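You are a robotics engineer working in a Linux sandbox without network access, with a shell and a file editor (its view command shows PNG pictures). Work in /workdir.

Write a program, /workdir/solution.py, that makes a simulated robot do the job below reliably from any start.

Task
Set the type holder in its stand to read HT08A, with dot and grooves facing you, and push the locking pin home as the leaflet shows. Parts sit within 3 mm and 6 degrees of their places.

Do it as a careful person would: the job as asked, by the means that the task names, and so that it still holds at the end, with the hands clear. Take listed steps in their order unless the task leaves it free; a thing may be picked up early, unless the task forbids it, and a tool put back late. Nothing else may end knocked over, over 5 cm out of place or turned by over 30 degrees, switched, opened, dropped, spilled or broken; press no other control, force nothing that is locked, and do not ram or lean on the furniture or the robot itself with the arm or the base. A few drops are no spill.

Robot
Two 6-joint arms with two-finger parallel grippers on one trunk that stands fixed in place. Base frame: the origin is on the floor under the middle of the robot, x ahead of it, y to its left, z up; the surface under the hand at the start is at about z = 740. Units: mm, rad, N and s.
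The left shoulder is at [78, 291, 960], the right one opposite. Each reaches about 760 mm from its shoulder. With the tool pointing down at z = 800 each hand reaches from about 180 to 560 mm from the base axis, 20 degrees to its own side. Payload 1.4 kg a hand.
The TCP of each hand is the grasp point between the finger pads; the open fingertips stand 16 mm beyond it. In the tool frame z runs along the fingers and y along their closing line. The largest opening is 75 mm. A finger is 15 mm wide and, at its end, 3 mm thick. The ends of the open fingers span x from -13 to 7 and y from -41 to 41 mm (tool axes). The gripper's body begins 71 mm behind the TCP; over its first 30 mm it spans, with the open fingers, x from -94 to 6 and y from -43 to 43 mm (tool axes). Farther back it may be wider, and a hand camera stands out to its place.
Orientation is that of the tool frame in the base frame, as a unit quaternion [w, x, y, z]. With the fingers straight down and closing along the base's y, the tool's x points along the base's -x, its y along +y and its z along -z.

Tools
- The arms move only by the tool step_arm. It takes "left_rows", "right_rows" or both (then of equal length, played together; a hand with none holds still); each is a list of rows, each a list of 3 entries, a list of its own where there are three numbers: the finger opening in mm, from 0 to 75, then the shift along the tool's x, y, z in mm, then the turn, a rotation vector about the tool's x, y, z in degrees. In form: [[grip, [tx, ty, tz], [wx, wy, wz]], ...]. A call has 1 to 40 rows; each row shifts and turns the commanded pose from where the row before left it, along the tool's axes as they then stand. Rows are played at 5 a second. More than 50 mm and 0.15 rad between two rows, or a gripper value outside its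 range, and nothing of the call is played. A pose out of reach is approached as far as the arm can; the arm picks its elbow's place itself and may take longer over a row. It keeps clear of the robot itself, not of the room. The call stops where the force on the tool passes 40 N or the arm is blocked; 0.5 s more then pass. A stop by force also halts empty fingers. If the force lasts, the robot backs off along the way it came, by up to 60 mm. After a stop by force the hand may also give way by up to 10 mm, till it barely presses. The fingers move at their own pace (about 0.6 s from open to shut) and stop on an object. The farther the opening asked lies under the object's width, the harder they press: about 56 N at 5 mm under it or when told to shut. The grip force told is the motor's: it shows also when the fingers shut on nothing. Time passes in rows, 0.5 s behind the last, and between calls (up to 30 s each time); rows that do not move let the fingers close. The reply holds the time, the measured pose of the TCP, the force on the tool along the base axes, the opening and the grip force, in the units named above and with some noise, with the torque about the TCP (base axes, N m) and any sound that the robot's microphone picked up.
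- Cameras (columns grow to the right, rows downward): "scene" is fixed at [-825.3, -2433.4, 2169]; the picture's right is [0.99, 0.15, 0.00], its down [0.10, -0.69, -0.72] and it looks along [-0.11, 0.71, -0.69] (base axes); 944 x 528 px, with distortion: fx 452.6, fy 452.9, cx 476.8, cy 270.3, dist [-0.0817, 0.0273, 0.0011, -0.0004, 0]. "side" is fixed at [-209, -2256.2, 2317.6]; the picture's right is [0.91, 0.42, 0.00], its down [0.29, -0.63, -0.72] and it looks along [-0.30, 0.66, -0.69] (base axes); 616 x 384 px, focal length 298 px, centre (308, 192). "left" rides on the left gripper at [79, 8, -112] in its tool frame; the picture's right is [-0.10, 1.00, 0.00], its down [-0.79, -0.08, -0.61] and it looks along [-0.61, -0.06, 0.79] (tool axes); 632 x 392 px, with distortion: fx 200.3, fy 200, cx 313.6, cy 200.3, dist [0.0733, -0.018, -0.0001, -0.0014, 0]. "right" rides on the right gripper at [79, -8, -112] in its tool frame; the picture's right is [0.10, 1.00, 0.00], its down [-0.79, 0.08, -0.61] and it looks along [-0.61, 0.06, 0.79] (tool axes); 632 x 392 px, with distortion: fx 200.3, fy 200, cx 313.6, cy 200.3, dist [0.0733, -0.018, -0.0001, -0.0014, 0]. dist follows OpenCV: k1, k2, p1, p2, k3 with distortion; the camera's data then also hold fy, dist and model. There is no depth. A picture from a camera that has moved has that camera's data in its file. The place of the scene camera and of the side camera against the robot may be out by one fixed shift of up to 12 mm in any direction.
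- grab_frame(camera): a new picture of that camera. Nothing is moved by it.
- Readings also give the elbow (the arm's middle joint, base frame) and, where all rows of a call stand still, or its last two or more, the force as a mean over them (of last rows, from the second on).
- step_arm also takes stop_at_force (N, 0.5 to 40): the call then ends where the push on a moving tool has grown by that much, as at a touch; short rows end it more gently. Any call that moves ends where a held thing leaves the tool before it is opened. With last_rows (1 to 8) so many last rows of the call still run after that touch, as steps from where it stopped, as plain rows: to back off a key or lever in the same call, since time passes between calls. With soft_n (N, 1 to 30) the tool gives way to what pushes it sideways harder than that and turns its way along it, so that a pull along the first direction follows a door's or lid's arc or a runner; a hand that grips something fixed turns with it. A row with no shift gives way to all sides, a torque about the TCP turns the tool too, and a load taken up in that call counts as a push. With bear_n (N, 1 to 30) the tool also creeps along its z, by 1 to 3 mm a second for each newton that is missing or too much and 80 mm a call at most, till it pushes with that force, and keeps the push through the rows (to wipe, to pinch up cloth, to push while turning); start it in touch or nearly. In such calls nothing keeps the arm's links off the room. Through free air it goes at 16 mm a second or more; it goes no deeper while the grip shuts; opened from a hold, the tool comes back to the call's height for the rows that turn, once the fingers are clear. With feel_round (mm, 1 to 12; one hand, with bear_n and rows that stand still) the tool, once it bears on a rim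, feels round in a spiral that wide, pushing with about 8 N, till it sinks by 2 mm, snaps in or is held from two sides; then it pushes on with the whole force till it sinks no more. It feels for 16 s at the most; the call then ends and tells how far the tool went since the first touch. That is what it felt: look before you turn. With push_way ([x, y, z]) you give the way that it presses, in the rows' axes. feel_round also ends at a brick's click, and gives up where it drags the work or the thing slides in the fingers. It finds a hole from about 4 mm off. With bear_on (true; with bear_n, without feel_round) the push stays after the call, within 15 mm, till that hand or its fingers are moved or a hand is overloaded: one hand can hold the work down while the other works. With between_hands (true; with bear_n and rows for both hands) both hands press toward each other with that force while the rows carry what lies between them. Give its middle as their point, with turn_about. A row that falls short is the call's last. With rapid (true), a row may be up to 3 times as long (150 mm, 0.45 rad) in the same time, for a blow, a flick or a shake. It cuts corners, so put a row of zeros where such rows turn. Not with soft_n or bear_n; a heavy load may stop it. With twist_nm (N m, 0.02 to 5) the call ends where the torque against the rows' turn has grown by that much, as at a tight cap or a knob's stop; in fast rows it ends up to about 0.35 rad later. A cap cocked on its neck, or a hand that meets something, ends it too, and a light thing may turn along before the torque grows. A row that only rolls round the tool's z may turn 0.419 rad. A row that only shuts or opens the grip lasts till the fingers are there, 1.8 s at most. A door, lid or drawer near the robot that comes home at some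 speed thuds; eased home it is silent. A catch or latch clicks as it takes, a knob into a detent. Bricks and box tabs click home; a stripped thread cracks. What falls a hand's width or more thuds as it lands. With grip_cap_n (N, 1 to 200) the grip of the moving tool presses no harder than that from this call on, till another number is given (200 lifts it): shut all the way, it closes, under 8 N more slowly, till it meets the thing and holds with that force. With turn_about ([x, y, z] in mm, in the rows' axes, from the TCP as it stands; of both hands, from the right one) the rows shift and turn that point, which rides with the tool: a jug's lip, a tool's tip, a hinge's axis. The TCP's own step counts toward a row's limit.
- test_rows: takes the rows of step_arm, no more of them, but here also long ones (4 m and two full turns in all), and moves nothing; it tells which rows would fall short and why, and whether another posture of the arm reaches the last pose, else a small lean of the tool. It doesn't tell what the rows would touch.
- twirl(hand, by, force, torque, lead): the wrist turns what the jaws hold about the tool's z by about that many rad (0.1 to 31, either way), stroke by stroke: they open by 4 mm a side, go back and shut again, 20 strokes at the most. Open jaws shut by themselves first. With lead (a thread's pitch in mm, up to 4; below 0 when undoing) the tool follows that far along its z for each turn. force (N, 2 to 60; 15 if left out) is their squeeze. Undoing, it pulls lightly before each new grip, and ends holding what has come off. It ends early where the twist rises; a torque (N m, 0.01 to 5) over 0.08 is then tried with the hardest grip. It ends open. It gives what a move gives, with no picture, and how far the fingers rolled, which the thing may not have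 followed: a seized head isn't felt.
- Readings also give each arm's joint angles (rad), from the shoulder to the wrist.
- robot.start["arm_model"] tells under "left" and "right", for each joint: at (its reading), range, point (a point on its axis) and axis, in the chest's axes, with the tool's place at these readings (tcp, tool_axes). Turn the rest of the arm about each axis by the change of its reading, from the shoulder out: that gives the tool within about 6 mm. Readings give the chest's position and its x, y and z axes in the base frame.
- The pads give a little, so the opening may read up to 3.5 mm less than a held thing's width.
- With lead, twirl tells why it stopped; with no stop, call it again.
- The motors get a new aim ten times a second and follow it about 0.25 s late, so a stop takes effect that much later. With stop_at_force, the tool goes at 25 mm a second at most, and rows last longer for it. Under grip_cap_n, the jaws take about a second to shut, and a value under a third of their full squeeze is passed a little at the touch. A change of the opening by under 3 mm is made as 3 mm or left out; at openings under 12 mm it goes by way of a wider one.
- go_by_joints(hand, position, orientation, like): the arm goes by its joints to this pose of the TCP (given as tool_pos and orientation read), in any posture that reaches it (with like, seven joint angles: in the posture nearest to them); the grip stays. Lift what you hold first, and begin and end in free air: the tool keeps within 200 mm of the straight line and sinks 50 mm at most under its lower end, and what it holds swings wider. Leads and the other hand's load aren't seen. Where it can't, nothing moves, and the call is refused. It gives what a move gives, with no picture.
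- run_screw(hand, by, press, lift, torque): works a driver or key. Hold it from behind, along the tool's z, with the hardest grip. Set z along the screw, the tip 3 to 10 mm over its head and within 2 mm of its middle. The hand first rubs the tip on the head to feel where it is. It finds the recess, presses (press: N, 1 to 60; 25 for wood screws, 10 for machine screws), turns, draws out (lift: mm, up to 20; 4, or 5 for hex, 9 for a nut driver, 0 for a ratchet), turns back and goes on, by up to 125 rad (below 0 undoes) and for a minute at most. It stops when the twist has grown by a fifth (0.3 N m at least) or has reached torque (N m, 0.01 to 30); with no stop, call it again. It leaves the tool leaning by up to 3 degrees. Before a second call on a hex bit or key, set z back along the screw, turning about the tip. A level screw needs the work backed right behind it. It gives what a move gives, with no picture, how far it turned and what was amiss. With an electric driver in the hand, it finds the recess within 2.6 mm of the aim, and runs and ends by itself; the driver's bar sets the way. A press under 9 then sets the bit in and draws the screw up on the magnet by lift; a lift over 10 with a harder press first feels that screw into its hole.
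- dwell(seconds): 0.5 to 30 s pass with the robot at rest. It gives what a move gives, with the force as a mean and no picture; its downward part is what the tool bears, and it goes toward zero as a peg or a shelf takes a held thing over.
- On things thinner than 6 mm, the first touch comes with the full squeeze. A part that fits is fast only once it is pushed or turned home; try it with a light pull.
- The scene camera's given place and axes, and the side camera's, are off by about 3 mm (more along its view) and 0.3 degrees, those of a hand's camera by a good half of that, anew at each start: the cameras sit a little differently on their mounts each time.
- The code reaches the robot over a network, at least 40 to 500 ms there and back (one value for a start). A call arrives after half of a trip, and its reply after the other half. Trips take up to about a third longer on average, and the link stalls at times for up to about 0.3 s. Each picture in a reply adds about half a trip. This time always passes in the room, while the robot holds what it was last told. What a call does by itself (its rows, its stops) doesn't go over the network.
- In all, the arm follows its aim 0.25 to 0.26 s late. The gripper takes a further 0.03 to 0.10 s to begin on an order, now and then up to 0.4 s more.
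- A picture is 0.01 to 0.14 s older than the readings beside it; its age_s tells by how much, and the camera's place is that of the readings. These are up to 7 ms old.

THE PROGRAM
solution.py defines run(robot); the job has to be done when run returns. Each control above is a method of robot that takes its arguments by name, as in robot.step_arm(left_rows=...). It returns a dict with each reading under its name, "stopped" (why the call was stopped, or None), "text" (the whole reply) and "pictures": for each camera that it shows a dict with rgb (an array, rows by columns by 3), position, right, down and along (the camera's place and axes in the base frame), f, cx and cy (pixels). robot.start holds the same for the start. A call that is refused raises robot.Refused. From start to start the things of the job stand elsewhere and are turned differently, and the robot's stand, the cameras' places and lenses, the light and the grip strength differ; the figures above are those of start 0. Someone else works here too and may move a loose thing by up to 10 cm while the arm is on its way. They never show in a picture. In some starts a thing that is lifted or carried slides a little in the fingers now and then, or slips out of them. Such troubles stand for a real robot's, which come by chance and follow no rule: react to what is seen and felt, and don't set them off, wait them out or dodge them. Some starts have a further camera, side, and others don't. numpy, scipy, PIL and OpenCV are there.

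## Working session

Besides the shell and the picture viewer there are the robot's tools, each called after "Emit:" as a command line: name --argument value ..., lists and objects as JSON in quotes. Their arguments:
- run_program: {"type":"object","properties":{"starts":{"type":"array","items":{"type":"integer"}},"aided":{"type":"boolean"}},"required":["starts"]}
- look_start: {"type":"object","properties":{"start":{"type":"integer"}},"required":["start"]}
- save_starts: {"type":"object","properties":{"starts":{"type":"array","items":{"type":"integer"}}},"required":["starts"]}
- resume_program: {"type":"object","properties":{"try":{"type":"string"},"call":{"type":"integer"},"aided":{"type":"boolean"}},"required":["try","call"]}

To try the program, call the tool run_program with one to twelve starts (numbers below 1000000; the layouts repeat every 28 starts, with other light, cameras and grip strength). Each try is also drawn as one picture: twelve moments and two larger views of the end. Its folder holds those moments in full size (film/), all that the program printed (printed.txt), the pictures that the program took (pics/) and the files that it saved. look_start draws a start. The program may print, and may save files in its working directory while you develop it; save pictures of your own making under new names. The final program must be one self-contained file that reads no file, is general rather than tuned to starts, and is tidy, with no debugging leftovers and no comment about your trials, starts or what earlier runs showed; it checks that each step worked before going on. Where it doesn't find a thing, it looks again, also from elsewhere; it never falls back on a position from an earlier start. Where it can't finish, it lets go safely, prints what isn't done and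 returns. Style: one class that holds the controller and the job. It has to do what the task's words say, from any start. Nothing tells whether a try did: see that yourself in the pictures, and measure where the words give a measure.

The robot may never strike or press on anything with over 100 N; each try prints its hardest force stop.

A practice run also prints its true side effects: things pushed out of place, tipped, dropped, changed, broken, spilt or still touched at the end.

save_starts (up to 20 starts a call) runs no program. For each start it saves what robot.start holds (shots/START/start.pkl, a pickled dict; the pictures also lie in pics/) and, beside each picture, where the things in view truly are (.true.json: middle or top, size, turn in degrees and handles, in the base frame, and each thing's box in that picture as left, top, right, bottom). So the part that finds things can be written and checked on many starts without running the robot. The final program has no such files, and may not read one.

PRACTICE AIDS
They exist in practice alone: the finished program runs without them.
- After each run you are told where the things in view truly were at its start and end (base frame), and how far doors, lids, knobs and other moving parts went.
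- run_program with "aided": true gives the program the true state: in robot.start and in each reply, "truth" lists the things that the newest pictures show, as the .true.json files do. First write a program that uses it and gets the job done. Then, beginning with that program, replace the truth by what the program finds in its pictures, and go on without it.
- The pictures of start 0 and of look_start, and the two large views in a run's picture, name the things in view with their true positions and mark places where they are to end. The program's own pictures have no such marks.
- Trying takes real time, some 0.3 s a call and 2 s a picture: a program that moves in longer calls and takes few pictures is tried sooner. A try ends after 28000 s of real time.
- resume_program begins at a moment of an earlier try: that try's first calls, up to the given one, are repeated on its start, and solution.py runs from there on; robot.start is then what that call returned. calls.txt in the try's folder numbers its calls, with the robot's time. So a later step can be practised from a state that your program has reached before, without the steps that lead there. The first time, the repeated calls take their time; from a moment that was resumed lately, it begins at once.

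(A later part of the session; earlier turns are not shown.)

```bash
cd /workdir && cat src/a_geom.py src/b_cam.py src/c_hand.py
```

```text
"""Sets the type holder in its stand to read HT08A and locks it with the pin."""
from contextlib import contextmanager
from functools import lru_cache
from itertools import combinations

import cv2
import numpy as np
from scipy import ndimage, sparse
from scipy.spatial import ConvexHull, cKDTree
from scipy.spatial.transform import Rotation

TABLE = 740.0
SHOULDER_Z = 960.0
HANDS = ("left", "right")
EX, EY, EZ = np.eye(3)


class Record:
    """Named values that belong together."""

    def __init__(self, **values):
        vars(self).update(values)


# ---------------------------------------------------------------- frames

def unit(v):
    v = np.asarray(v, float)
    return v / (np.linalg.norm(v, axis=-1, keepdims=True) + 1e-12)


def norm(v):
    return np.linalg.norm(v, axis=-1)


def shift(x=0.0, y=0.0, z=0.0):
    x, y, z = np.broadcast_arrays(x, y, z)
    M = np.zeros(x.shape + (4, 4)) + np.eye(4)
    M[..., 0, 3], M[..., 1, 3], M[..., 2, 3] = x, y, z
    return M


def spin(axis, angle):
    """Turn(s) by angle (rad) about coordinate axis 0, 1 or 2."""
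    angle = np.asarray(angle, float)
    i, j = (axis + 1) % 3, (axis + 2) % 3
    M = np.zeros(angle.shape + (4, 4)) + np.eye(4)
    M[..., i, i] = M[..., j, j] = np.cos(angle)
    M[..., j, i] = np.sin(angle)
    M[..., i, j] = -np.sin(angle)
    return M


def rx(degrees):
    return spin(0, np.radians(degrees))


def ry(degrees):
    return spin(1, np.radians(degrees))


def rz(degrees):
    return spin(2, np.radians(degrees))


def frame(R, p=(0, 0, 0)):
    M = np.eye(4)
    M[:3, :3], M[:3, 3] = R, p
    return M


def axes_frame(axes, p):
    u, _, v = np.linalg.svd(np.array(axes, float).T)
    return frame(u @ v, p)


def rotation(vector):
    return cv2.Rodrigues(np.array(vector, float).reshape(3, 1))[0]


def rotation_vector(R):
    return Rotation.from_matrix(R[..., :3, :3]).as_rotvec()


def angle_between(A, B):
    """Degrees of turn between frames."""
    trace = np.sum(A[..., :3, :3] * B[..., :3, :3], axis=(-1, -2))
    return np.degrees(np.arccos(np.clip((trace - 1) / 2, -1, 1)))


def inv(M):
    return np.linalg.inv(M)


def apply(M, P):
    return np.asarray(P, float) @ np.swapaxes(M[..., :3, :3], -1, -2) + (
        M[:3, 3] if M.ndim == 2 else M[..., None, :3, 3])


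def twisted(M, x):
    """M shifted by x[:3] and turned about its own origin by x[3:], both in base axes."""
    return frame(rotation(x[3:6]) @ M[:3, :3], M[:3, 3] + x[:3])


def twist_between(A, B):
    return np.r_[B[:3, 3] - A[:3, 3], rotation_vector(B[:3, :3] @ A[:3, :3].T)]


def between(A, B, count):
    """So many frames evenly on the way from A to B, the last being B."""
    return [twisted(A, twist_between(A, B) * i / count) for i in range(1, count + 1)]


def leaning(x, y, z, yaw=0, forward=0, sideways=0):
    """Tool pose(s) with the fingers down, leaning forward and sideways, then turned."""
    return shift(x, y, z) @ rz(yaw) @ ry(-np.asarray(forward)) @ rx(sideways) @ ry(180)


def lattice(*ranges):
    return np.stack(np.meshgrid(*ranges, indexing="ij"), axis=-1).reshape(-1, len(ranges))


def skew(w):
    return np.cross(np.eye(3), w[..., None, :])


# ---------------------------------------------------------------- the arms

JOINT_AXES = (2, 1, 1, 1, 0, 2)


def arm_geometry(model):
    """Link offsets and joint ranges of an arm; every joint is zero with the arm straight up."""
    used = [0, 1, 3, 4, 5, 6]
    point = np.array(model["point"])[used] + SHOULDER_Z * EZ
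    axis = unit(np.array(model["axis"])[used])
    tool = axes_frame(model["tool_axes"], np.array(model["tcp"]) + SHOULDER_Z * EZ)
    wrist = point[4] + axis[4] * ((point[5] - point[4]) @ axis[4])
    lengths = norm(np.diff(np.vstack([point[1:4], wrist]), axis=0))
    links = [np.r_[point[0, :2], point[1, 2]], norm((point[1] - point[0])[:2]) * EX,
             *(lengths[:, None] * EZ), 0 * EZ, -apply(inv(tool), wrist)]
    arm = Record(links=np.array(links), limits=np.tile([-9.0, 9.0], (6, 1)))
    q = solve_joints(arm, tool)[0]
    sign = np.sign(np.sum(joint_axes(link_frames(arm, q)) * axis, axis=1))
    play = np.array(model["range"])[used] - np.array(model["at"])[used, None]
    arm.limits = np.sort(q[:, None] + sign[:, None] * play, axis=1)
    return arm


def link_frames(arm, q):
    """The frames of the six joints and of the tool."""
    M, frames = np.eye(4), []
    for i, axis in enumerate(JOINT_AXES):
        M = M @ shift(*arm.links[i]) @ spin(axis, q[..., i])
        frames.append(M)
    return np.stack(frames + [M @ shift(*arm.links[6])], axis=-3)


def tool_pose(arm, q):
    return link_frames(arm, q)[..., 6, :, :]


def joint_axes(frames):
    return np.stack([frames[..., i, :3, a] for i, a in enumerate(JOINT_AXES)], axis=-2)


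def jacobian(frames, point):
    axes = joint_axes(frames)
    return np.vstack([np.cross(axes, point - frames[:6, :3, 3]).T, axes.T])


def solve_joints(arm, M):
    """Joint angles for tool pose(s) M and their margin (rad) to the limits, < 0 out of reach."""
    wrist = M[..., :3, 3] - M[..., :3, :3] @ arm.links[6] - arm.links[0]
    turn = np.arctan2(wrist[..., 1], wrist[..., 0])
    R = spin(2, -turn) @ M
    pitch = np.arctan2(R[..., 0, 2], R[..., 2, 2]) % (2 * np.pi)
    upper, fore, hand = arm.links[2:5, 2]
    out = norm(wrist[..., :2]) - arm.links[1, 0] - hand * np.sin(pitch)
    up = wrist[..., 2] - hand * np.cos(pitch)
    cosine = (out ** 2 + up ** 2 - upper ** 2 - fore ** 2) / (2 * upper * fore)
    elbow = np.arccos(np.clip(cosine, -1, 1))
    shoulder = np.arctan2(out, up) - np.arctan2(fore * np.sin(elbow), upper + fore * np.cos(elbow))
    q = np.stack([turn, shoulder, elbow, pitch - shoulder - elbow,
                  -np.arcsin(np.clip(R[..., 1, 2], -1, 1)),
                  np.arctan2(R[..., 1, 0], R[..., 1, 1])], axis=-1)
    margin = np.minimum(q - arm.limits[:, 0], arm.limits[:, 1] - q).min(axis=-1)
    return q, np.minimum(margin, np.minimum(elbow - 0.25, 4 * (0.97 - cosine)))


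def gravity_load(frames):
    """Rough torque (N m) of the arm's weight on each joint."""
    p = frames[:, :3, 3]
    masses = [(1.5, (p[1] + p[2]) / 2, 2), (1.0, (p[2] + p[3]) / 2, 3), (0.4, p[3], 4),
              (0.4, p[4], 5), (0.9, apply(frames[6], [-30, 0, -95]), 6)]
    axes = joint_axes(frames)
    return sum(9.81e-3 * kg * np.sum(np.cross(at - p[:6], -EZ) * axes, axis=1) * (np.arange(6) < n)
               for kg, at, n in masses)


def read_pose(reply, hand):
    w, x, y, z = reply[hand + "_orientation"]
    return frame(Rotation.from_quat([x, y, z, w]).as_matrix(), reply[hand + "_tool_pos"])


# ---------------------------------------------------------------- cameras

def camera_pose(picture):
    return axes_frame([picture["right"], picture["down"], picture["along"]], picture["position"])


def lens_of(picture):
    return Record(f=np.array([picture["f"], picture.get("fy", picture["f"])]),
                  centre=np.array([picture["cx"], picture["cy"]]),
                  dist=list(picture.get("dist", [0] * 5))[:4], size=picture["rgb"].shape[1::-1])


def distort(lens, x, y):
    k1, k2, p1, p2 = lens.dist
    r2 = x * x + y * y
    gain = 1 + r2 * (k1 + k2 * r2)
    return (x * gain + 2 * p1 * x * y + p2 * (r2 + 2 * x * x),
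            y * gain + 2 * p2 * x * y + p1 * (r2 + 2 * y * y))


def to_pixels(lens, Q):
    """Pixels of points in the camera's frame; far outside the picture if it can't see them."""
    z = np.maximum(Q[..., 2], 1e-3)
    x, y = np.clip(Q[..., 0] / z, -9, 9), np.clip(Q[..., 1] / z, -9, 9)
    uv = np.stack(distort(lens, x, y), axis=-1) * lens.f.astype(x.dtype) + lens.centre.astype(x.dtype)
    uv[(z < 1) | (x * x + y * y > 3.6)] = -1000
    return uv.astype(np.float32)


def project(view, P):
    return to_pixels(view.lens, (P - view.pose[:3, 3]) @ view.pose[:3, :3])


def to_rays(lens, uv):
    target = (np.asarray(uv, float) - lens.centre) / lens.f
    xy = target.copy()
    for _ in range(8):
        xy += 0.9 * (target - np.stack(distort(lens, xy[..., 0], xy[..., 1]), axis=-1))
    return np.concatenate([xy, np.ones(xy.shape[:-1] + (1,))], axis=-1)


def rays(view, uv):
    return unit(to_rays(view.lens, uv) @ view.pose[:3, :3].T)


def at_height(view, uv, z):
    d = rays(view, uv)
    return view.pose[:3, 3] + d * ((z - view.pose[2, 3]) / np.minimum(d[..., 2], -1e-3))[..., None]


def sample(image, uv, how=cv2.INTER_LINEAR):
    """Picture values at any array of pixel places; 0 outside."""
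    flat = np.asarray(uv, np.float32).reshape(-1, 2)
    padded = np.zeros((len(flat) // 512 * 512 + 512, 2), np.float32)
    padded[:len(flat)] = flat
    values = cv2.remap(image, padded.reshape(-1, 512, 2), None, how)
    return values.reshape((-1,) + image.shape[2:])[:len(flat)].reshape(uv.shape[:-1] + image.shape[2:])


def lookup(mask, uv):
    return sample(mask, uv, cv2.INTER_NEAREST)


def blur(image, sigma):
    return cv2.GaussianBlur(np.asarray(image, np.float32), (0, 0), sigma)


def erode(mask, size):
    return cv2.erode(mask.astype(np.uint8), np.ones((size, size), np.uint8))


def dilate(mask, size):
    return cv2.dilate(mask.astype(np.uint8), np.ones((size, size), np.uint8))


def peak_offset(before, peak, after):
    return 0.5 * (before - after) / (before - 2 * peak + after - 1e-9)


# ---------------------------------------------------------------- self-calibration
# An arm's errors: joint offsets, camera mount, sag under load and backlash, six numbers each.

ERROR_SPREAD = np.r_[np.radians([2.0] * 6), [1.2] * 3, np.radians([0.2] * 3),
                     np.radians([0.01, 0.2, 0.2, 1, 1, 1]), np.radians([0.1] * 6)]
JOINT_SCATTER = np.radians([0.06, 0.06, 0.06, 0.12, 0.12, 0.12])
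PATCH = 16  # cells from the middle of a patch of table to its rim


def joint_error(arm, load, lag):
    return arm.errors[:6] + arm.errors[12:18] * load + arm.errors[18:] * lag


def true_mount(arm):
    return arm.mount @ frame(rotation(arm.errors[9:12]), arm.errors[6:9])


def place_view(arm, view):
    """Puts the view where the arm's errors say; gives the derivatives by them and by the joints."""
    frames = link_frames(arm, view.q + joint_error(arm, view.load, view.lag) + view.scatter)
    view.tool = frames[6]
    view.pose = view.tool @ true_mount(arm)
    by_joint = jacobian(frames, view.pose[:3, 3])
    by_mount = np.kron(np.eye(2), view.pose[:3, :3])
    return np.hstack([by_joint, by_mount, by_joint * view.load, by_joint * view.lag]), by_joint


@lru_cache(maxsize=1)
def ground_grid(cell):
    x, y = np.meshgrid(np.arange(120, 750, cell), np.arange(-330, 470, cell), indexing="ij")
    return np.stack([x, y, np.full_like(x, TABLE)], axis=-1).astype(np.float32)


def table_grain(view, cell):
    """The mottle of the table's top as a view shows it, on a grid, and the share of each patch that shows."""
    ground, eye = ground_grid(cell), view.pose[:3, 3]
    uv = project(view, ground)
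    mask = (lookup(view.table, uv) * (norm(ground - eye) < 2.2 * (eye[2] - TABLE))).astype(np.float32)
    shade = sample(view.shade, uv) * mask
    fine, coarse = (blur(shade, s) / (blur(mask, s) + 1e-4) for s in (0.8, 4))
    return Record(cell=cell, mottle=np.clip(fine - coarse, -0.04, 0.04) * mask, mask=mask,
                  cover=cv2.blur(mask, (2 * PATCH + 1,) * 2))


def table_map(views, cell=1.5):
    """The grain of the whole table."""
    mottle, count = 0, 0
    for view in views:
        grain = table_grain(view, cell)
        mottle, count = mottle + grain.mottle, count + grain.mask
    return Record(cell=cell, mottle=mottle / np.maximum(count, 1), cover=cv2.blur(np.minimum(count, 1), (2 * PATCH + 1,) * 2))


def match_grains(first, second, reach, step):
    """Where patches of the first grain lie in it and in the second."""
    ground, rim, pairs = ground_grid(first.cell), PATCH + reach, []
    spots = rim + step * np.argwhere(first.cover[rim:-rim:step, rim:-rim:step] > 0.8)
    for a, b in spots[second.cover[spots[:, 0], spots[:, 1]] > 0.6]:
        score = cv2.matchTemplate(second.mottle[a - rim:a + rim + 1, b - rim:b + rim + 1],
                                  first.mottle[a - PATCH:a + PATCH + 1, b - PATCH:b + PATCH + 1], cv2.TM_CCORR_NORMED)
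        _, best, _, (v, u) = cv2.minMaxLoc(score)
        if best > 0.65 and 0 < u < 2 * reach and 0 < v < 2 * reach:
            off = [u + peak_offset(*score[u - 1:u + 2, v]) - reach, v + peak_offset(*score[u, v - 1:v + 2]) - reach, 0]
            pairs.append([ground[a, b], ground[a, b] + first.cell * np.array(off)])
    return np.swapaxes(np.reshape(pairs, (-1, 2, 3)), 0, 1)


def match_table(views, reach, cell, step):
    """Rows (view, view, ray, ray) that meet on the same spot of the table's top."""
    grains, matches = [table_grain(view, cell) for view in views], []
    for i, j in combinations(range(len(views)), 2):
        seen = [apply(inv(views[k].pose), P) for k, P in zip((i, j), match_grains(grains[i], grains[j], reach, step))]
        matches.append(np.c_[np.tile([i, j], (len(seen[0]), 1)), seen[0], seen[1]])
    return np.vstack(matches)


def landing(poses, ray):
    """Where rays of cameras at these poses meet the table, and the derivatives by the cameras' twists."""
    d = (poses[..., :3, :3] @ ray[..., None])[..., 0]
    way = d * ((TABLE - poses[..., 2, 3]) / d[:, 2])[:, None]
    along = np.eye(2, 3) - (d[:, :2] / d[:, 2:])[:, :, None] * EZ
    return (poses[..., :3, 3] + way)[:, :2], np.concatenate([along, -along @ skew(way)], axis=2)


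def align(view, table):
    """Corrects a view's place by the map of the table's grain."""
    reckoned, x, prior = view.pose, np.zeros(6), spread(3, 0.7)
    for reach, step, sigma in ((10, 16, 3.0), (4, 12, 1.0)):
        seen, mapped = match_grains(table_grain(view, table.cell), table, reach, step)
        ray = apply(inv(view.pose), seen)
        for _ in range(6 if len(seen) > 3 else 0):
            at, J = landing(view.pose, ray)
            miss = at - mapped[:, :2]
            weight, J = np.repeat(1 / (sigma ** 2 + 2 * norm(miss) ** 2), 2), J.reshape(-1, 6)
            x -= np.linalg.solve(J.T @ (weight[:, None] * J) + prior, J.T @ (weight * miss.ravel()) + prior @ x)
            view.pose = twisted(reckoned, x)
    view.matches = len(seen)


def adjust_errors(arms, views, matches, sigma):
    """Fits the arms' errors to the matches, which miss by about sigma (mm)."""
    n, count = len(matches), len(views)
    first, second = matches[:, 0].astype(int), matches[:, 1].astype(int)
    prior = 1 / np.r_[ERROR_SPREAD, ERROR_SPREAD, np.tile(JOINT_SCATTER, count)] ** 2
    columns = np.c_[first[:, None] * 6 + np.arange(6), second[:, None] * 6 + np.arange(6)]
    for _ in range(8):
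        chain = np.zeros((6 * count, len(prior)))
        for i, view in enumerate(views):
            rows, k = slice(6 * i, 6 * i + 6), 24 * HANDS.index(view.hand)
            chain[rows, k:k + 24], chain[rows, 48 + 6 * i:54 + 6 * i] = place_view(arms[view.hand], view)
        poses = np.array([view.pose for view in views])
        (a, Ja), (b, Jb) = landing(poses[first], matches[:, 2:5]), landing(poses[second], matches[:, 5:8])
        height = (poses[first, 2, 3] + poses[second, 2, 3] - 2 * TABLE)[:, None]
        scale = 540 / height / sigma
        miss = (a - b) * scale
        J = np.concatenate([Ja, -Jb], axis=2) * scale[:, :, None]
        J[:, :, [2, 8]] -= (miss / height)[:, :, None]
        J = sparse.csr_matrix((J.ravel(), (np.repeat(np.arange(2 * n), 12), np.repeat(columns, 2, 0).ravel())),
                              shape=(2 * n, 6 * count))
        weight = np.repeat(1 / (1 + norm(miss) ** 2), 2)
        x = np.concatenate([arms[hand].errors for hand in HANDS] + [view.scatter for view in views])
        H = chain.T @ (J.T @ sparse.diags(weight) @ J).toarray() @ chain + np.diag(prior)
        x -= np.linalg.solve(H, chain.T @ (J.T @ (weight * miss.ravel())) + prior * x)
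        arms["left"].errors, arms["right"].errors = x[:24], x[24:48]
        for view, scatter in zip(views, x[48:].reshape(-1, 6)):
            view.scatter = scatter
    for view in views:
        place_view(arms[view.hand], view)


# ---------------------------------------------------------------- the hand's own shape

# A finger from tip to root: z, far edge in x, thickness (tool frame, mm).
FINGER = np.array([(15, -7, 3), (0, -20, 5.5), (-13, -33, 8), (-32, -56, 16), (-42, -87, 20),
                   (-53, -96, 25), (-70, -96, 25)])
FINGER_BACK = 7.0
HAND_BOXES = [((-95, -44, -101), (7, 44, -68)), ((-80, -36, -145), (-8, 36, -101)),
              ((-8, -24, -135), (70, 24, -112)), ((64, -30, -146), (101, 30, -101)),
              ((-82, -40, -205), (-6, 40, -145))]
HAND_OUTLINE = np.array([((-96, -62, -205), (7, 62, -32)), ((-56, -54, -32), (7, 54, 15)),
                         ((7, -30, -146), (101, 30, -101))], float)
TRUNK = np.array([((-110, -490, 816), (171, 490, 916)), ((-110, -40, 900), (-20, 40, 1500)),
                  ((20, 250, 900), (130, 350, 1020)), ((20, -350, 900), (130, -250, 1020))], float)


def spaced(a, b, gap):
    return np.linspace(a, b, max(2, int(np.ceil(np.max(np.abs(np.subtract(b, a))) / gap)) + 1))


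def box_skin(low, high, gap):
    P = np.stack(np.meshgrid(*[spaced(a, b, gap) for a, b in zip(low, high)]), axis=-1).reshape(-1, 3)
    return P[np.any((P == low) | (P == high), axis=1)]


@lru_cache(maxsize=None)
def hand_pieces(opening, gap=10.0):
    """Points on the convex pieces of a hand."""
    pieces = []
    for side in (-1, 1):
        for a, b in zip(FINGER, FINGER[1:]):
            fine = gap * (0.6 if b[0] > -20 else 1.2)
            pieces.append(np.array([(x, side * (opening / 2 + y), z)
                                    for z, edge, thick in spaced(a, b, 1.5 * fine)
                                    for x in spaced(edge, FINGER_BACK, fine) for y in (0, thick)]))
    return pieces + [box_skin(low, high, 1.6 * gap) for low, high in HAND_BOXES]


@lru_cache(maxsize=None)
def hand_points(opening):
    """Points on a hand and the room to allow round each."""
    P = np.unique(np.vstack(hand_pieces(opening, 9.0)[:4] + hand_pieces(opening, 9.0)[6:10]
                            + hand_pieces(opening, 14.0)[4:6] + hand_pieces(opening, 14.0)[10:]), axis=0)
    return P, np.interp(P[:, 2], (-70, -10, 5), (7, 2, 0))


def box_distance(P, boxes):
    """How far points lie outside the nearest of some boxes."""
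    d = np.abs(P[..., None, :] - boxes.mean(axis=1)) - (boxes[:, 1] - boxes[:, 0]) / 2
    return (norm(np.maximum(d, 0)) + np.minimum(d.max(axis=-1), 0)).min(axis=-1)


def fill_hull(mask, uv):
    uv = uv[uv[:, 0] > -900]
    if len(uv) > 2:
        cv2.fillConvexPoly(mask, cv2.convexHull(np.round(uv).astype(np.int32)), 1)


def own_hand_mask(lens, mount, opening):
    mask = np.zeros(lens.size[::-1], np.uint8)
    for piece in hand_pieces(opening, 7.0)[:-3]:
        fill_hull(mask, to_pixels(lens, apply(inv(mount), piece)))
    return dilate(mask, 5)


def arm_beads(frames):
    """Centres and radii of balls that cover an arm from the shoulder to the wrist."""
    p = frames[..., :3, 3]
    t = np.linspace(0, 1, 6)[:, None]
    beads = [p[..., i, None, :] * (1 - t) + p[..., i + 1, None, :] * t for i in (1, 2)]
    return np.concatenate(beads + [p[..., 4:5, :]], axis=-2), np.r_[[50.0] * 6, 62, 60, 55, 50, 45, 42, 45]


def other_arm_mask(view, frames, opening):
    mask = np.zeros(view.lens.size[::-1], np.uint8)
    for piece in hand_pieces(round(opening)):
        fill_hull(mask, project(view, apply(frames[6], piece)))
    ball = unit(box_skin((-1, -1, -1), (1, 1, 1), 0.5))
    for centre, radius in zip(*arm_beads(frames)):
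        fill_hull(mask, project(view, centre + radius * ball))
    return dilate(mask, 5)


# ---------------------------------------------------------------- colours

def add_colours(view):
    logs = np.log(blur(view.rgb, 0.8) + 3)
    view.shade = logs.mean(axis=2)
    logs = blur(logs, 0.8)
    view.hue = logs[..., :2] - logs[..., 1:]


def table_pixels(view):
    x, y = np.meshgrid(np.arange(200, 620, 5), np.arange(-200, 380, 5))
    uv = project(view, np.stack([x, y, 0 * x + TABLE], axis=-1).reshape(-1, 3))
    return uv[lookup(view.clear, uv) > 0]


def table_hue(views):
    """The commonest hue over the work area."""
    hues = np.vstack([sample(view.hue, table_pixels(view)) for view in views])
    hue = np.median(hues, axis=0)
    for _ in range(6):
        hue = hues[np.all(np.abs(hues - hue) < [0.04, 0.06], axis=1)].mean(axis=0)
    return hue


UNSEEN, BARE, WOOD, BLACK, BRASS, RED, OTHER, KNOWN = range(8)


def mark_table(view, hue):
    """Sorts the pixels by colour."""
    tint = view.hue - hue.astype(np.float32)
    warm, yellow = tint[..., 0], tint[..., 1]
    like = (np.abs(warm) < 0.06) & (np.abs(yellow) < 0.085) & (view.shade > np.log(40)) & (view.clear > 0)
    view.table = erode(dilate(erode(like, 5), 5), 5)
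    view.bright = np.median(view.shade[view.table > 0]) if view.table.any() else np.log(120)
    view.grey = view.rgb.mean(axis=2, dtype=np.float32) / np.float32(np.exp(view.bright))
    light = view.shade - view.bright
    steep = norm(np.dstack(np.gradient(view.shade))) > 0.055
    gloss = (yellow < -0.1) & (warm - 0.4 * yellow > 0.045) & (warm < 0.08) & (light < 0)
    black = erode(dilate(view.clear * ((light < -0.95) | (erode(gloss, 2) > 0)), 5), 5)
    view.kinds = (view.clear * np.select(
        [black > 0, warm > 0.75, (yellow > 0.45) & (yellow > 2 * warm + 0.15), (warm > 0.12) & (yellow > 0.1),
         dilate(erode(like & ~steep & (light > -0.6), 3), 3) > 0],
        [BLACK, RED, BRASS, WOOD, BARE], OTHER)).astype(np.uint8)
```

```bash
cd /workdir && cat src/d_shape.py
```

```text
# ---------------------------------------------------------------- the parts' shapes
# Seen from the front, x runs to the right, y to the back and z up. An edge sample holds its
# point, its direction, the normals of its two faces and, if known, the way to its darker side.

TYPE_HALF = np.array([7.0, 7.0, 21.5])
HEAD_HALF = np.array([47.0, 13.5, 13.5])
SHANK_RADIUS, HOLDER_HEIGHT = 9.0, 67.0
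SLOT_PITCH, SLOT_HALF, SLOT_DEPTH = 17.1, 7.3, 20.0
PIN_HOLE = np.array([47.0, -8.0, -10.7])
PIN_SHAFT, PIN_HEAD, PIN_HEAD_RADIUS = 90.0, 18.0, 7.0
PLATE, SEAT, RAILS = 7.6, 48.5, 53.0


def edge(a, b, first, second, dark=(0, 0, 0), gap=2.5):
    a, b = np.array(a, float), np.array(b, float)
    length = norm(b - a)
    count = max(1, round((length - 2) / gap))
    along = 1 + (np.arange(count) + 0.5) * (length - 2) / count
    return np.array([[a + unit(b - a) * t, unit(b - a), first, second, dark] for t in along])


def box_edges(low, high, skip=(), dark=False, gap=2.5):
    """The edges of a box but those of the faces (axis, 0 for low or 1 for high) in skip."""
    corners, edges = np.array([low, high], float), []
    for k in range(3):
        i, j = (k + 1) % 3, (k + 2) % 3
        for a, b in ((0, 0), (0, 1), (1, 0), (1, 1)):
            if (i, a) not in skip and (j, b) not in skip:
                ends = corners.copy()
                ends[:, i], ends[:, j] = corners[a, i], corners[b, j]
                first, second = np.eye(3)[i] * (2 * a - 1), np.eye(3)[j] * (2 * b - 1)
                edges.append(edge(*ends, first, second, -dark * unit(first + second), gap))
    return np.vstack(edges)


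def ring(centre, normal, radius, rim=False, dark=False):
    u = unit(np.cross(normal, [0.3, 0.5, 0.8]))
    angles = np.linspace(0, 2 * np.pi, int((3 + 3 * rim) * radius), endpoint=False)
    spokes = np.outer(np.cos(angles), u) + np.outer(np.sin(angles), np.cross(normal, u))
    return np.array([[centre + radius * d, np.cross(normal, d), normal, d if rim else normal,
                      -dark * unit(d + rim * normal)] for d in spokes])


def make_shape(edges, boxes, rods=(), hiding=None):
    """boxes enclose the thing; the first `hiding` of them also hide what is behind them.

    A rod has two ends, a radius, and 1 if it is darker than its surroundings or -1 if lighter."""
    lines = [edge(a, b, EZ, -EZ, gap=5) for a, b, radius, _ in rods if radius < 3]
    return Record(edges=np.vstack(edges), sketch=np.vstack([np.vstack(edges)[::3], *lines]), rods=rods,
                  boxes=np.array(boxes, float), hiding=np.array(boxes[:hiding], float),
                  radius=norm(np.abs(boxes).max(axis=(0, 1))),
                  skin=np.vstack([box_skin(*box, 7.0) for box in boxes]))


def sighting(shape, pose, name=None):
    """A thing at a pose. It is sure once its name and the way it faces are known."""
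    return Record(shape=shape, pose=pose, name=name, sure=False, inspected=False, lifted=False,
                  tally=0, evidence=0, agreement=0)


def block_shape(length, depth, height):
    box = (-length / 2, -depth / 2, 0), (length / 2, depth / 2, height)
    return make_shape([box_edges(*box, [(2, 0)], gap=4)], [box])


def holder_shape():
    head = (-HEAD_HALF - [0, 0, 13.5], HEAD_HALF - [0, 0, 13.5])
    edges = [box_edges(*head, gap=3.5), ring([0, -13.5, -11], -EY, 5), ring(PIN_HOLE, EX, 4)]
    for slot in range(-2, 3):
        for out in (EX, EY, -EX, -EY):
            middle, half = slot * SLOT_PITCH * EX + SLOT_HALF * out, SLOT_HALF * np.cross(EZ, out)
            edges.append(edge(middle - half, middle + half, EZ, EZ, -out, 3.5))
    return make_shape(edges, [head, ((-9, -9, -HOLDER_HEIGHT), (9, 9, -27))],
                      [((0, 0, -62), (0, 0, -29), SHANK_RADIUS, 0)], hiding=1)


def stand_shape():
    plate, body = ((-61.5, -36.5, 0), (61.5, 36.5, PLATE)), ((-34, -21.5, PLATE), (34, 21.5, SEAT))
    rails = [((-34, y, SEAT), (34, y + 7.5, RAILS)) for y in (-21.5, 14)]
    edges = [box_edges(*plate, [(2, 0)], gap=5), box_edges(*body, [(2, 1)], gap=4),
             ring(SEAT * EZ, EZ, 9.55, dark=True), ring([0, -21.5, 35.3], -EY, 5)]
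    edges += [box_edges(*rail, [(2, 0)], gap=5) for rail in rails]
    for side in (-1, 1):
        edges += [edge([34 * side, -14, SEAT], [34 * side, 14, SEAT], side * EX, EZ, gap=4),
                  ring([50 * side, 0, PLATE + 1], EZ, 5.5)]
    bolts = [((x - 6, -6, PLATE), (x + 6, 6, PLATE + 5)) for x in (-50, 50)]
    return make_shape(edges, [plate, body, *rails, *bolts], hiding=4)


def pin_shape():
    head = ((0, -7, -7), (PIN_HEAD, 7, 7))
    return make_shape([ring(0 * EX, -EX, 7, rim=True, dark=True), ring(PIN_HEAD * EX, EX, 7, rim=True, dark=True)],
                      [((0, -5, -5), (PIN_HEAD, 5, 5)), head, ((-PIN_SHAFT, -2.5, -2.5), (0, 2.5, 2.5))],
                      [((-84, 0, 0), (-1, 0, 0), 2.2, -1), ((0, 0, 0), (PIN_HEAD, 0, 0), 7.0, 1)], hiding=1)


TYPE = make_shape([box_edges(-TYPE_HALF, TYPE_HALF, dark=True)], [(-TYPE_HALF, TYPE_HALF)])
HOLDER, STAND, PIN = holder_shape(), stand_shape(), pin_shape()
TYPE_BLOCK, HOLDER_BLOCK = block_shape(176, 84, 16), block_shape(68, 68, 38)


def behind(P, eye, boxes):
    """Which points a box hides from the eye."""
    way = eye - P
    way = np.where(np.abs(way) < 1e-6, 1e-6, way)
    a, b = (boxes[:, None, 0] + 0.3 - P) / way, (boxes[:, None, 1] - 0.3 - P) / way
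    enter, leave = np.minimum(a, b).max(axis=2), np.maximum(a, b).min(axis=2)
    return np.any((leave > np.maximum(enter, 0)) & (enter < 1), axis=0)


def in_sight(view, P, others):
    seen = lookup(view.clear, project(view, P)) > 0
    for other in others:
        back = inv(other.pose)
        seen &= ~behind(apply(back, P), apply(back, view.pose[:3, 3]), other.shape.hiding)
    return seen


def facing(edges, eye):
    """Which edge samples show to the eye(s); those of a dark thing only on its outline."""
    toward = unit(eye[..., None, :] - edges[:, 0])
    first, second = np.sum(toward * edges[:, 2], axis=-1), np.sum(toward * edges[:, 3], axis=-1)
    outline_only = edges[:, 4].any(axis=1) & np.any(edges[:, 2] != edges[:, 3], axis=1)
    return np.where(outline_only, first * second < 0, np.maximum(first, second) > 0.12)


def outline(shape, pose, view, others=()):
    """Points, directions and darker sides of the edges that a view shows, in the base frame."""
    eye = apply(inv(pose), view.pose[:3, 3])
    edges = [shape.edges[facing(shape.edges, eye)]]
    for a, b, radius, dark in shape.rods:
        axis = edge(a, b, EZ, EZ, gap=3.0 if dark < 1 else 1.3)
        across = eye - a - axis[0, 1] * ((eye - a) @ axis[0, 1])
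        near = min(radius / norm(across), 1)
        for side in (-1, 1):
            out = near * unit(across) + side * np.sqrt(1 - near ** 2) * np.cross(axis[0, 1], unit(across))
            edges.append(axis + np.outer((radius, 0, 0, 0, -dark), out))
    edges = np.vstack(edges)
    edges = edges[~behind(edges[:, 0], eye, shape.hiding)]
    P = apply(pose, edges[:, 0])
    seen = in_sight(view, P, others)
    return P[seen], edges[seen, 1] @ pose[:3, :3].T, edges[seen, 4] @ pose[:3, :3].T


def silhouette(view, things, grow=0):
    mask = np.zeros_like(view.clear)
    for thing in things:
        for box in thing.shape.boxes:
            fill_hull(mask, project(view, apply(thing.pose, box_skin(*box, 30.0))))
    return dilate(mask, 2 * grow + 1)


# ---------------------------------------------------------------- fitting shapes to pictures

DARK_SIDE = np.array([(0.6, 0.6, 0.6), (0.6, 0.6, -1.2)])  # a dark thing has less light or, if it shines, less yellow


def add_edges(view):
    """The picture's grain, and its edge directions as doubled angles, sharp and blurred."""
    view.smooth = blur(view.rgb, 0.6)
    view.grain = 3 + 3 * np.median(norm(view.smooth[:170:2, 2::2] - view.smooth[:170:2, 1:-1:2]))
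    dv, du = np.gradient(view.smooth, axis=(0, 1))
    uu, vv, uv = (np.sum(a * b, axis=2) for a, b in ((du, du), (dv, dv), (du, dv)))
    power = uu + vv
    field = np.dstack([vv - uu, -2 * uv]) / (np.maximum(power, 2 * blur(power, 1.5)) + view.grain ** 2)[..., None]
    field = (field * view.clear[..., None]).astype(np.float32)
    view.fields = [field, blur(field, 1.5)]


def fit_for(shape, views):
    """The views to fit a shape in. For the pin they show blue over red: brass dark, steel light and no shadows."""
    if shape is not PIN:
        return views
    for view in views:
        if not hasattr(view, "tinted"):
            smooth = blur(view.rgb, 0.7) + 5
            view.tinted = Record(lens=view.lens, clear=view.clear,
                                 rgb=np.dstack([150 * np.minimum(smooth[..., 2] / smooth[..., 0], 1.3)] * 3))
            add_edges(view.tinted)
        view.tinted.pose = view.pose
    return [view.tinted for view in views]


def doubled(along):
    along = unit(along)
    return np.stack([along[..., 0] ** 2 - along[..., 1] ** 2, 2 * along[..., 0] * along[..., 1]], axis=-1)


def outlines(things, view, others=()):
    parts = [outline(detailed(t), t.pose, view, [o for o in (*things, *others) if o is not t]) for t in things]
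    return [np.vstack(column) for column in zip(*parts)]


def best_offset(things, views, offsets, others=()):
    """The offset that lays the things' edges best on those of the pictures."""
    total = np.zeros(len(offsets))
    for view in views:
        P, directions, _ = outlines(things, view, others)
        if len(P):
            along = doubled(project(view, P + 0.5 * directions) - project(view, P))
            total += np.sum(sample(view.fields[0], project(view, P + offsets[:, None])) * along, axis=(1, 2))
    return offsets[np.argmax(total * (1 - 0.15 * (norm(offsets) / norm(offsets).max()) ** 2))]


def across_view(view, point, reach, step=0.7):
    """Offsets of a point at right angles to the line of sight."""
    sight = unit(point - view.pose[:3, 3])
    u = unit(np.cross(sight, view.pose[:3, 0]))
    steps = np.arange(-round(reach / step), round(reach / step) + 1) * step
    return lattice(steps, steps) @ np.array([u, np.cross(sight, u)])


def find_edges(view, P, directions, darker, reach):
    """For each sample: the picture's normal, the way along it to the edge, the edge's weight."""
    uv = project(view, P)
    along = unit(project(view, P + 0.5 * directions) - uv)
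    normal = along[:, ::-1] * [-1, 1]
    steps = np.arange(-reach - 1, reach + 1.01, 0.5)
    across = uv[:, None] + normal[:, None] * steps[:, None]
    profile = sum(sample(view.smooth, across + k * along[:, None], cv2.INTER_CUBIC) for k in (-0.7, 0.7)) / 2
    slope = profile[:, 2:] - profile[:, :-2]
    sense = np.sign(np.sum((project(view, P + darker) - uv) * normal, axis=1))[:, None]
    darkening = np.max(-sense[..., None] * slope @ DARK_SIDE.T, axis=2, initial=0)
    strength = np.where(darker.any(axis=1)[:, None], darkening, norm(slope))
    inner, steps = strength[:, 1:-1], steps[2:-2]
    peaks = (inner >= strength[:, :-2]) & (inner > strength[:, 2:])
    merit = peaks * inner / (inner + 2 * view.grain) * np.exp(-(steps / reach) ** 2)
    best, rows = merit.argmax(axis=1), np.arange(len(P))
    peak = strength[rows, best + 1]
    offset = steps[best] + np.clip(0.5 * peak_offset(strength[rows, best], peak, strength[rows, best + 2]), -0.3, 0.3)
    return normal, offset, (merit.max(axis=1) > 0) * peak ** 2 / (peak ** 2 + view.grain ** 2)


def spread(move, degrees, axes=np.eye(4)):
    """The information matrix of a pose known within so many mm and degrees along some axes."""
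    R = np.kron(np.eye(2), axes[:3, :3])
    return R @ np.diag(1 / np.r_[np.ones(3) * move, np.ones(3) * np.radians(degrees)] ** 2) @ R.T


LOOSE, RESTING = spread(10, 12), spread((10, 10, 0.5), (0.3, 0.3, 12))


def fit(things, views, prior=LOOSE, start=(0, 0, 0), reaches=(4, 3, 2, 2, 1.5, 1.5), others=(), wobble=0.5):
    """The twist that lays things, moved as one, on the pictures' edges; the share and number of edge samples.

    wobble is the expected shift (pixels) of each picture as a whole."""
    x, agreement = np.r_[start, 0.0, 0.0, 0.0], 0.0
    for reach in reaches:
        H, g = prior, -prior @ x
        moved = twisted(things[0].pose, x)
        placed = [sighting(detailed(t), moved @ inv(things[0].pose) @ t.pose) for t in things]
        agreeing, total = 0.0, 10.0
        for view in views:
            P, directions, darker = outlines(placed, view, others)
            if len(P) < 6:
                continue
            normal, offset, weight = find_edges(view, P, directions, darker, reach)
            agreeing, total = agreeing + np.sum(weight * np.exp(-offset ** 2)), total + len(P)
            uv = project(view, P)
            slope = np.stack([np.sum((project(view, P + 0.5 * d) - uv) * normal, axis=1) * 2 for d in np.eye(3)], 1)
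            J = np.c_[slope, np.cross(P - moved[:3, 3], slope), normal]
            weight = weight / (1 + (offset / (0.3 * reach)) ** 2) / 0.6 ** 2
            A, b = J.T @ (weight[:, None] * J), J.T @ (weight * offset)
            own = A[:6, 6:] @ np.linalg.inv(A[6:, 6:] + np.eye(2) / wobble ** 2)
            H, g = H + A[:6, :6] - own @ A[6:, :6], g + b[:6] - own @ b[6:]
        x, agreement = x + np.linalg.solve(H, g), agreeing / total
    return x, agreement, total


def refit(thing, views, prior=LOOSE, offsets=None, others=(), **options):
    views = fit_for(thing.shape, views)
    start = (0, 0, 0) if offsets is None else best_offset([thing], views, offsets, others)
    x, thing.agreement, thing.samples = fit([thing], views, prior, start, others=others, **options)
    thing.pose = twisted(thing.pose, x)
    return thing


def anchor(view, things, others=()):
    """Corrects a view's place by things whose places are known; gives whether they showed well enough."""
    start = best_offset(things, [view], across_view(view, things[0].pose[:3, 3], 8), others)
    x, view.agreement, samples = fit(things, [view], spread(2, 0.4), start, (2, 2, 1.5, 1.5), others, wobble=0.01)
    if view.agreement < 0.25 or samples < 70:
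        return False
    view.pose = things[0].pose @ inv(twisted(things[0].pose, x)) @ view.pose
    return True
```

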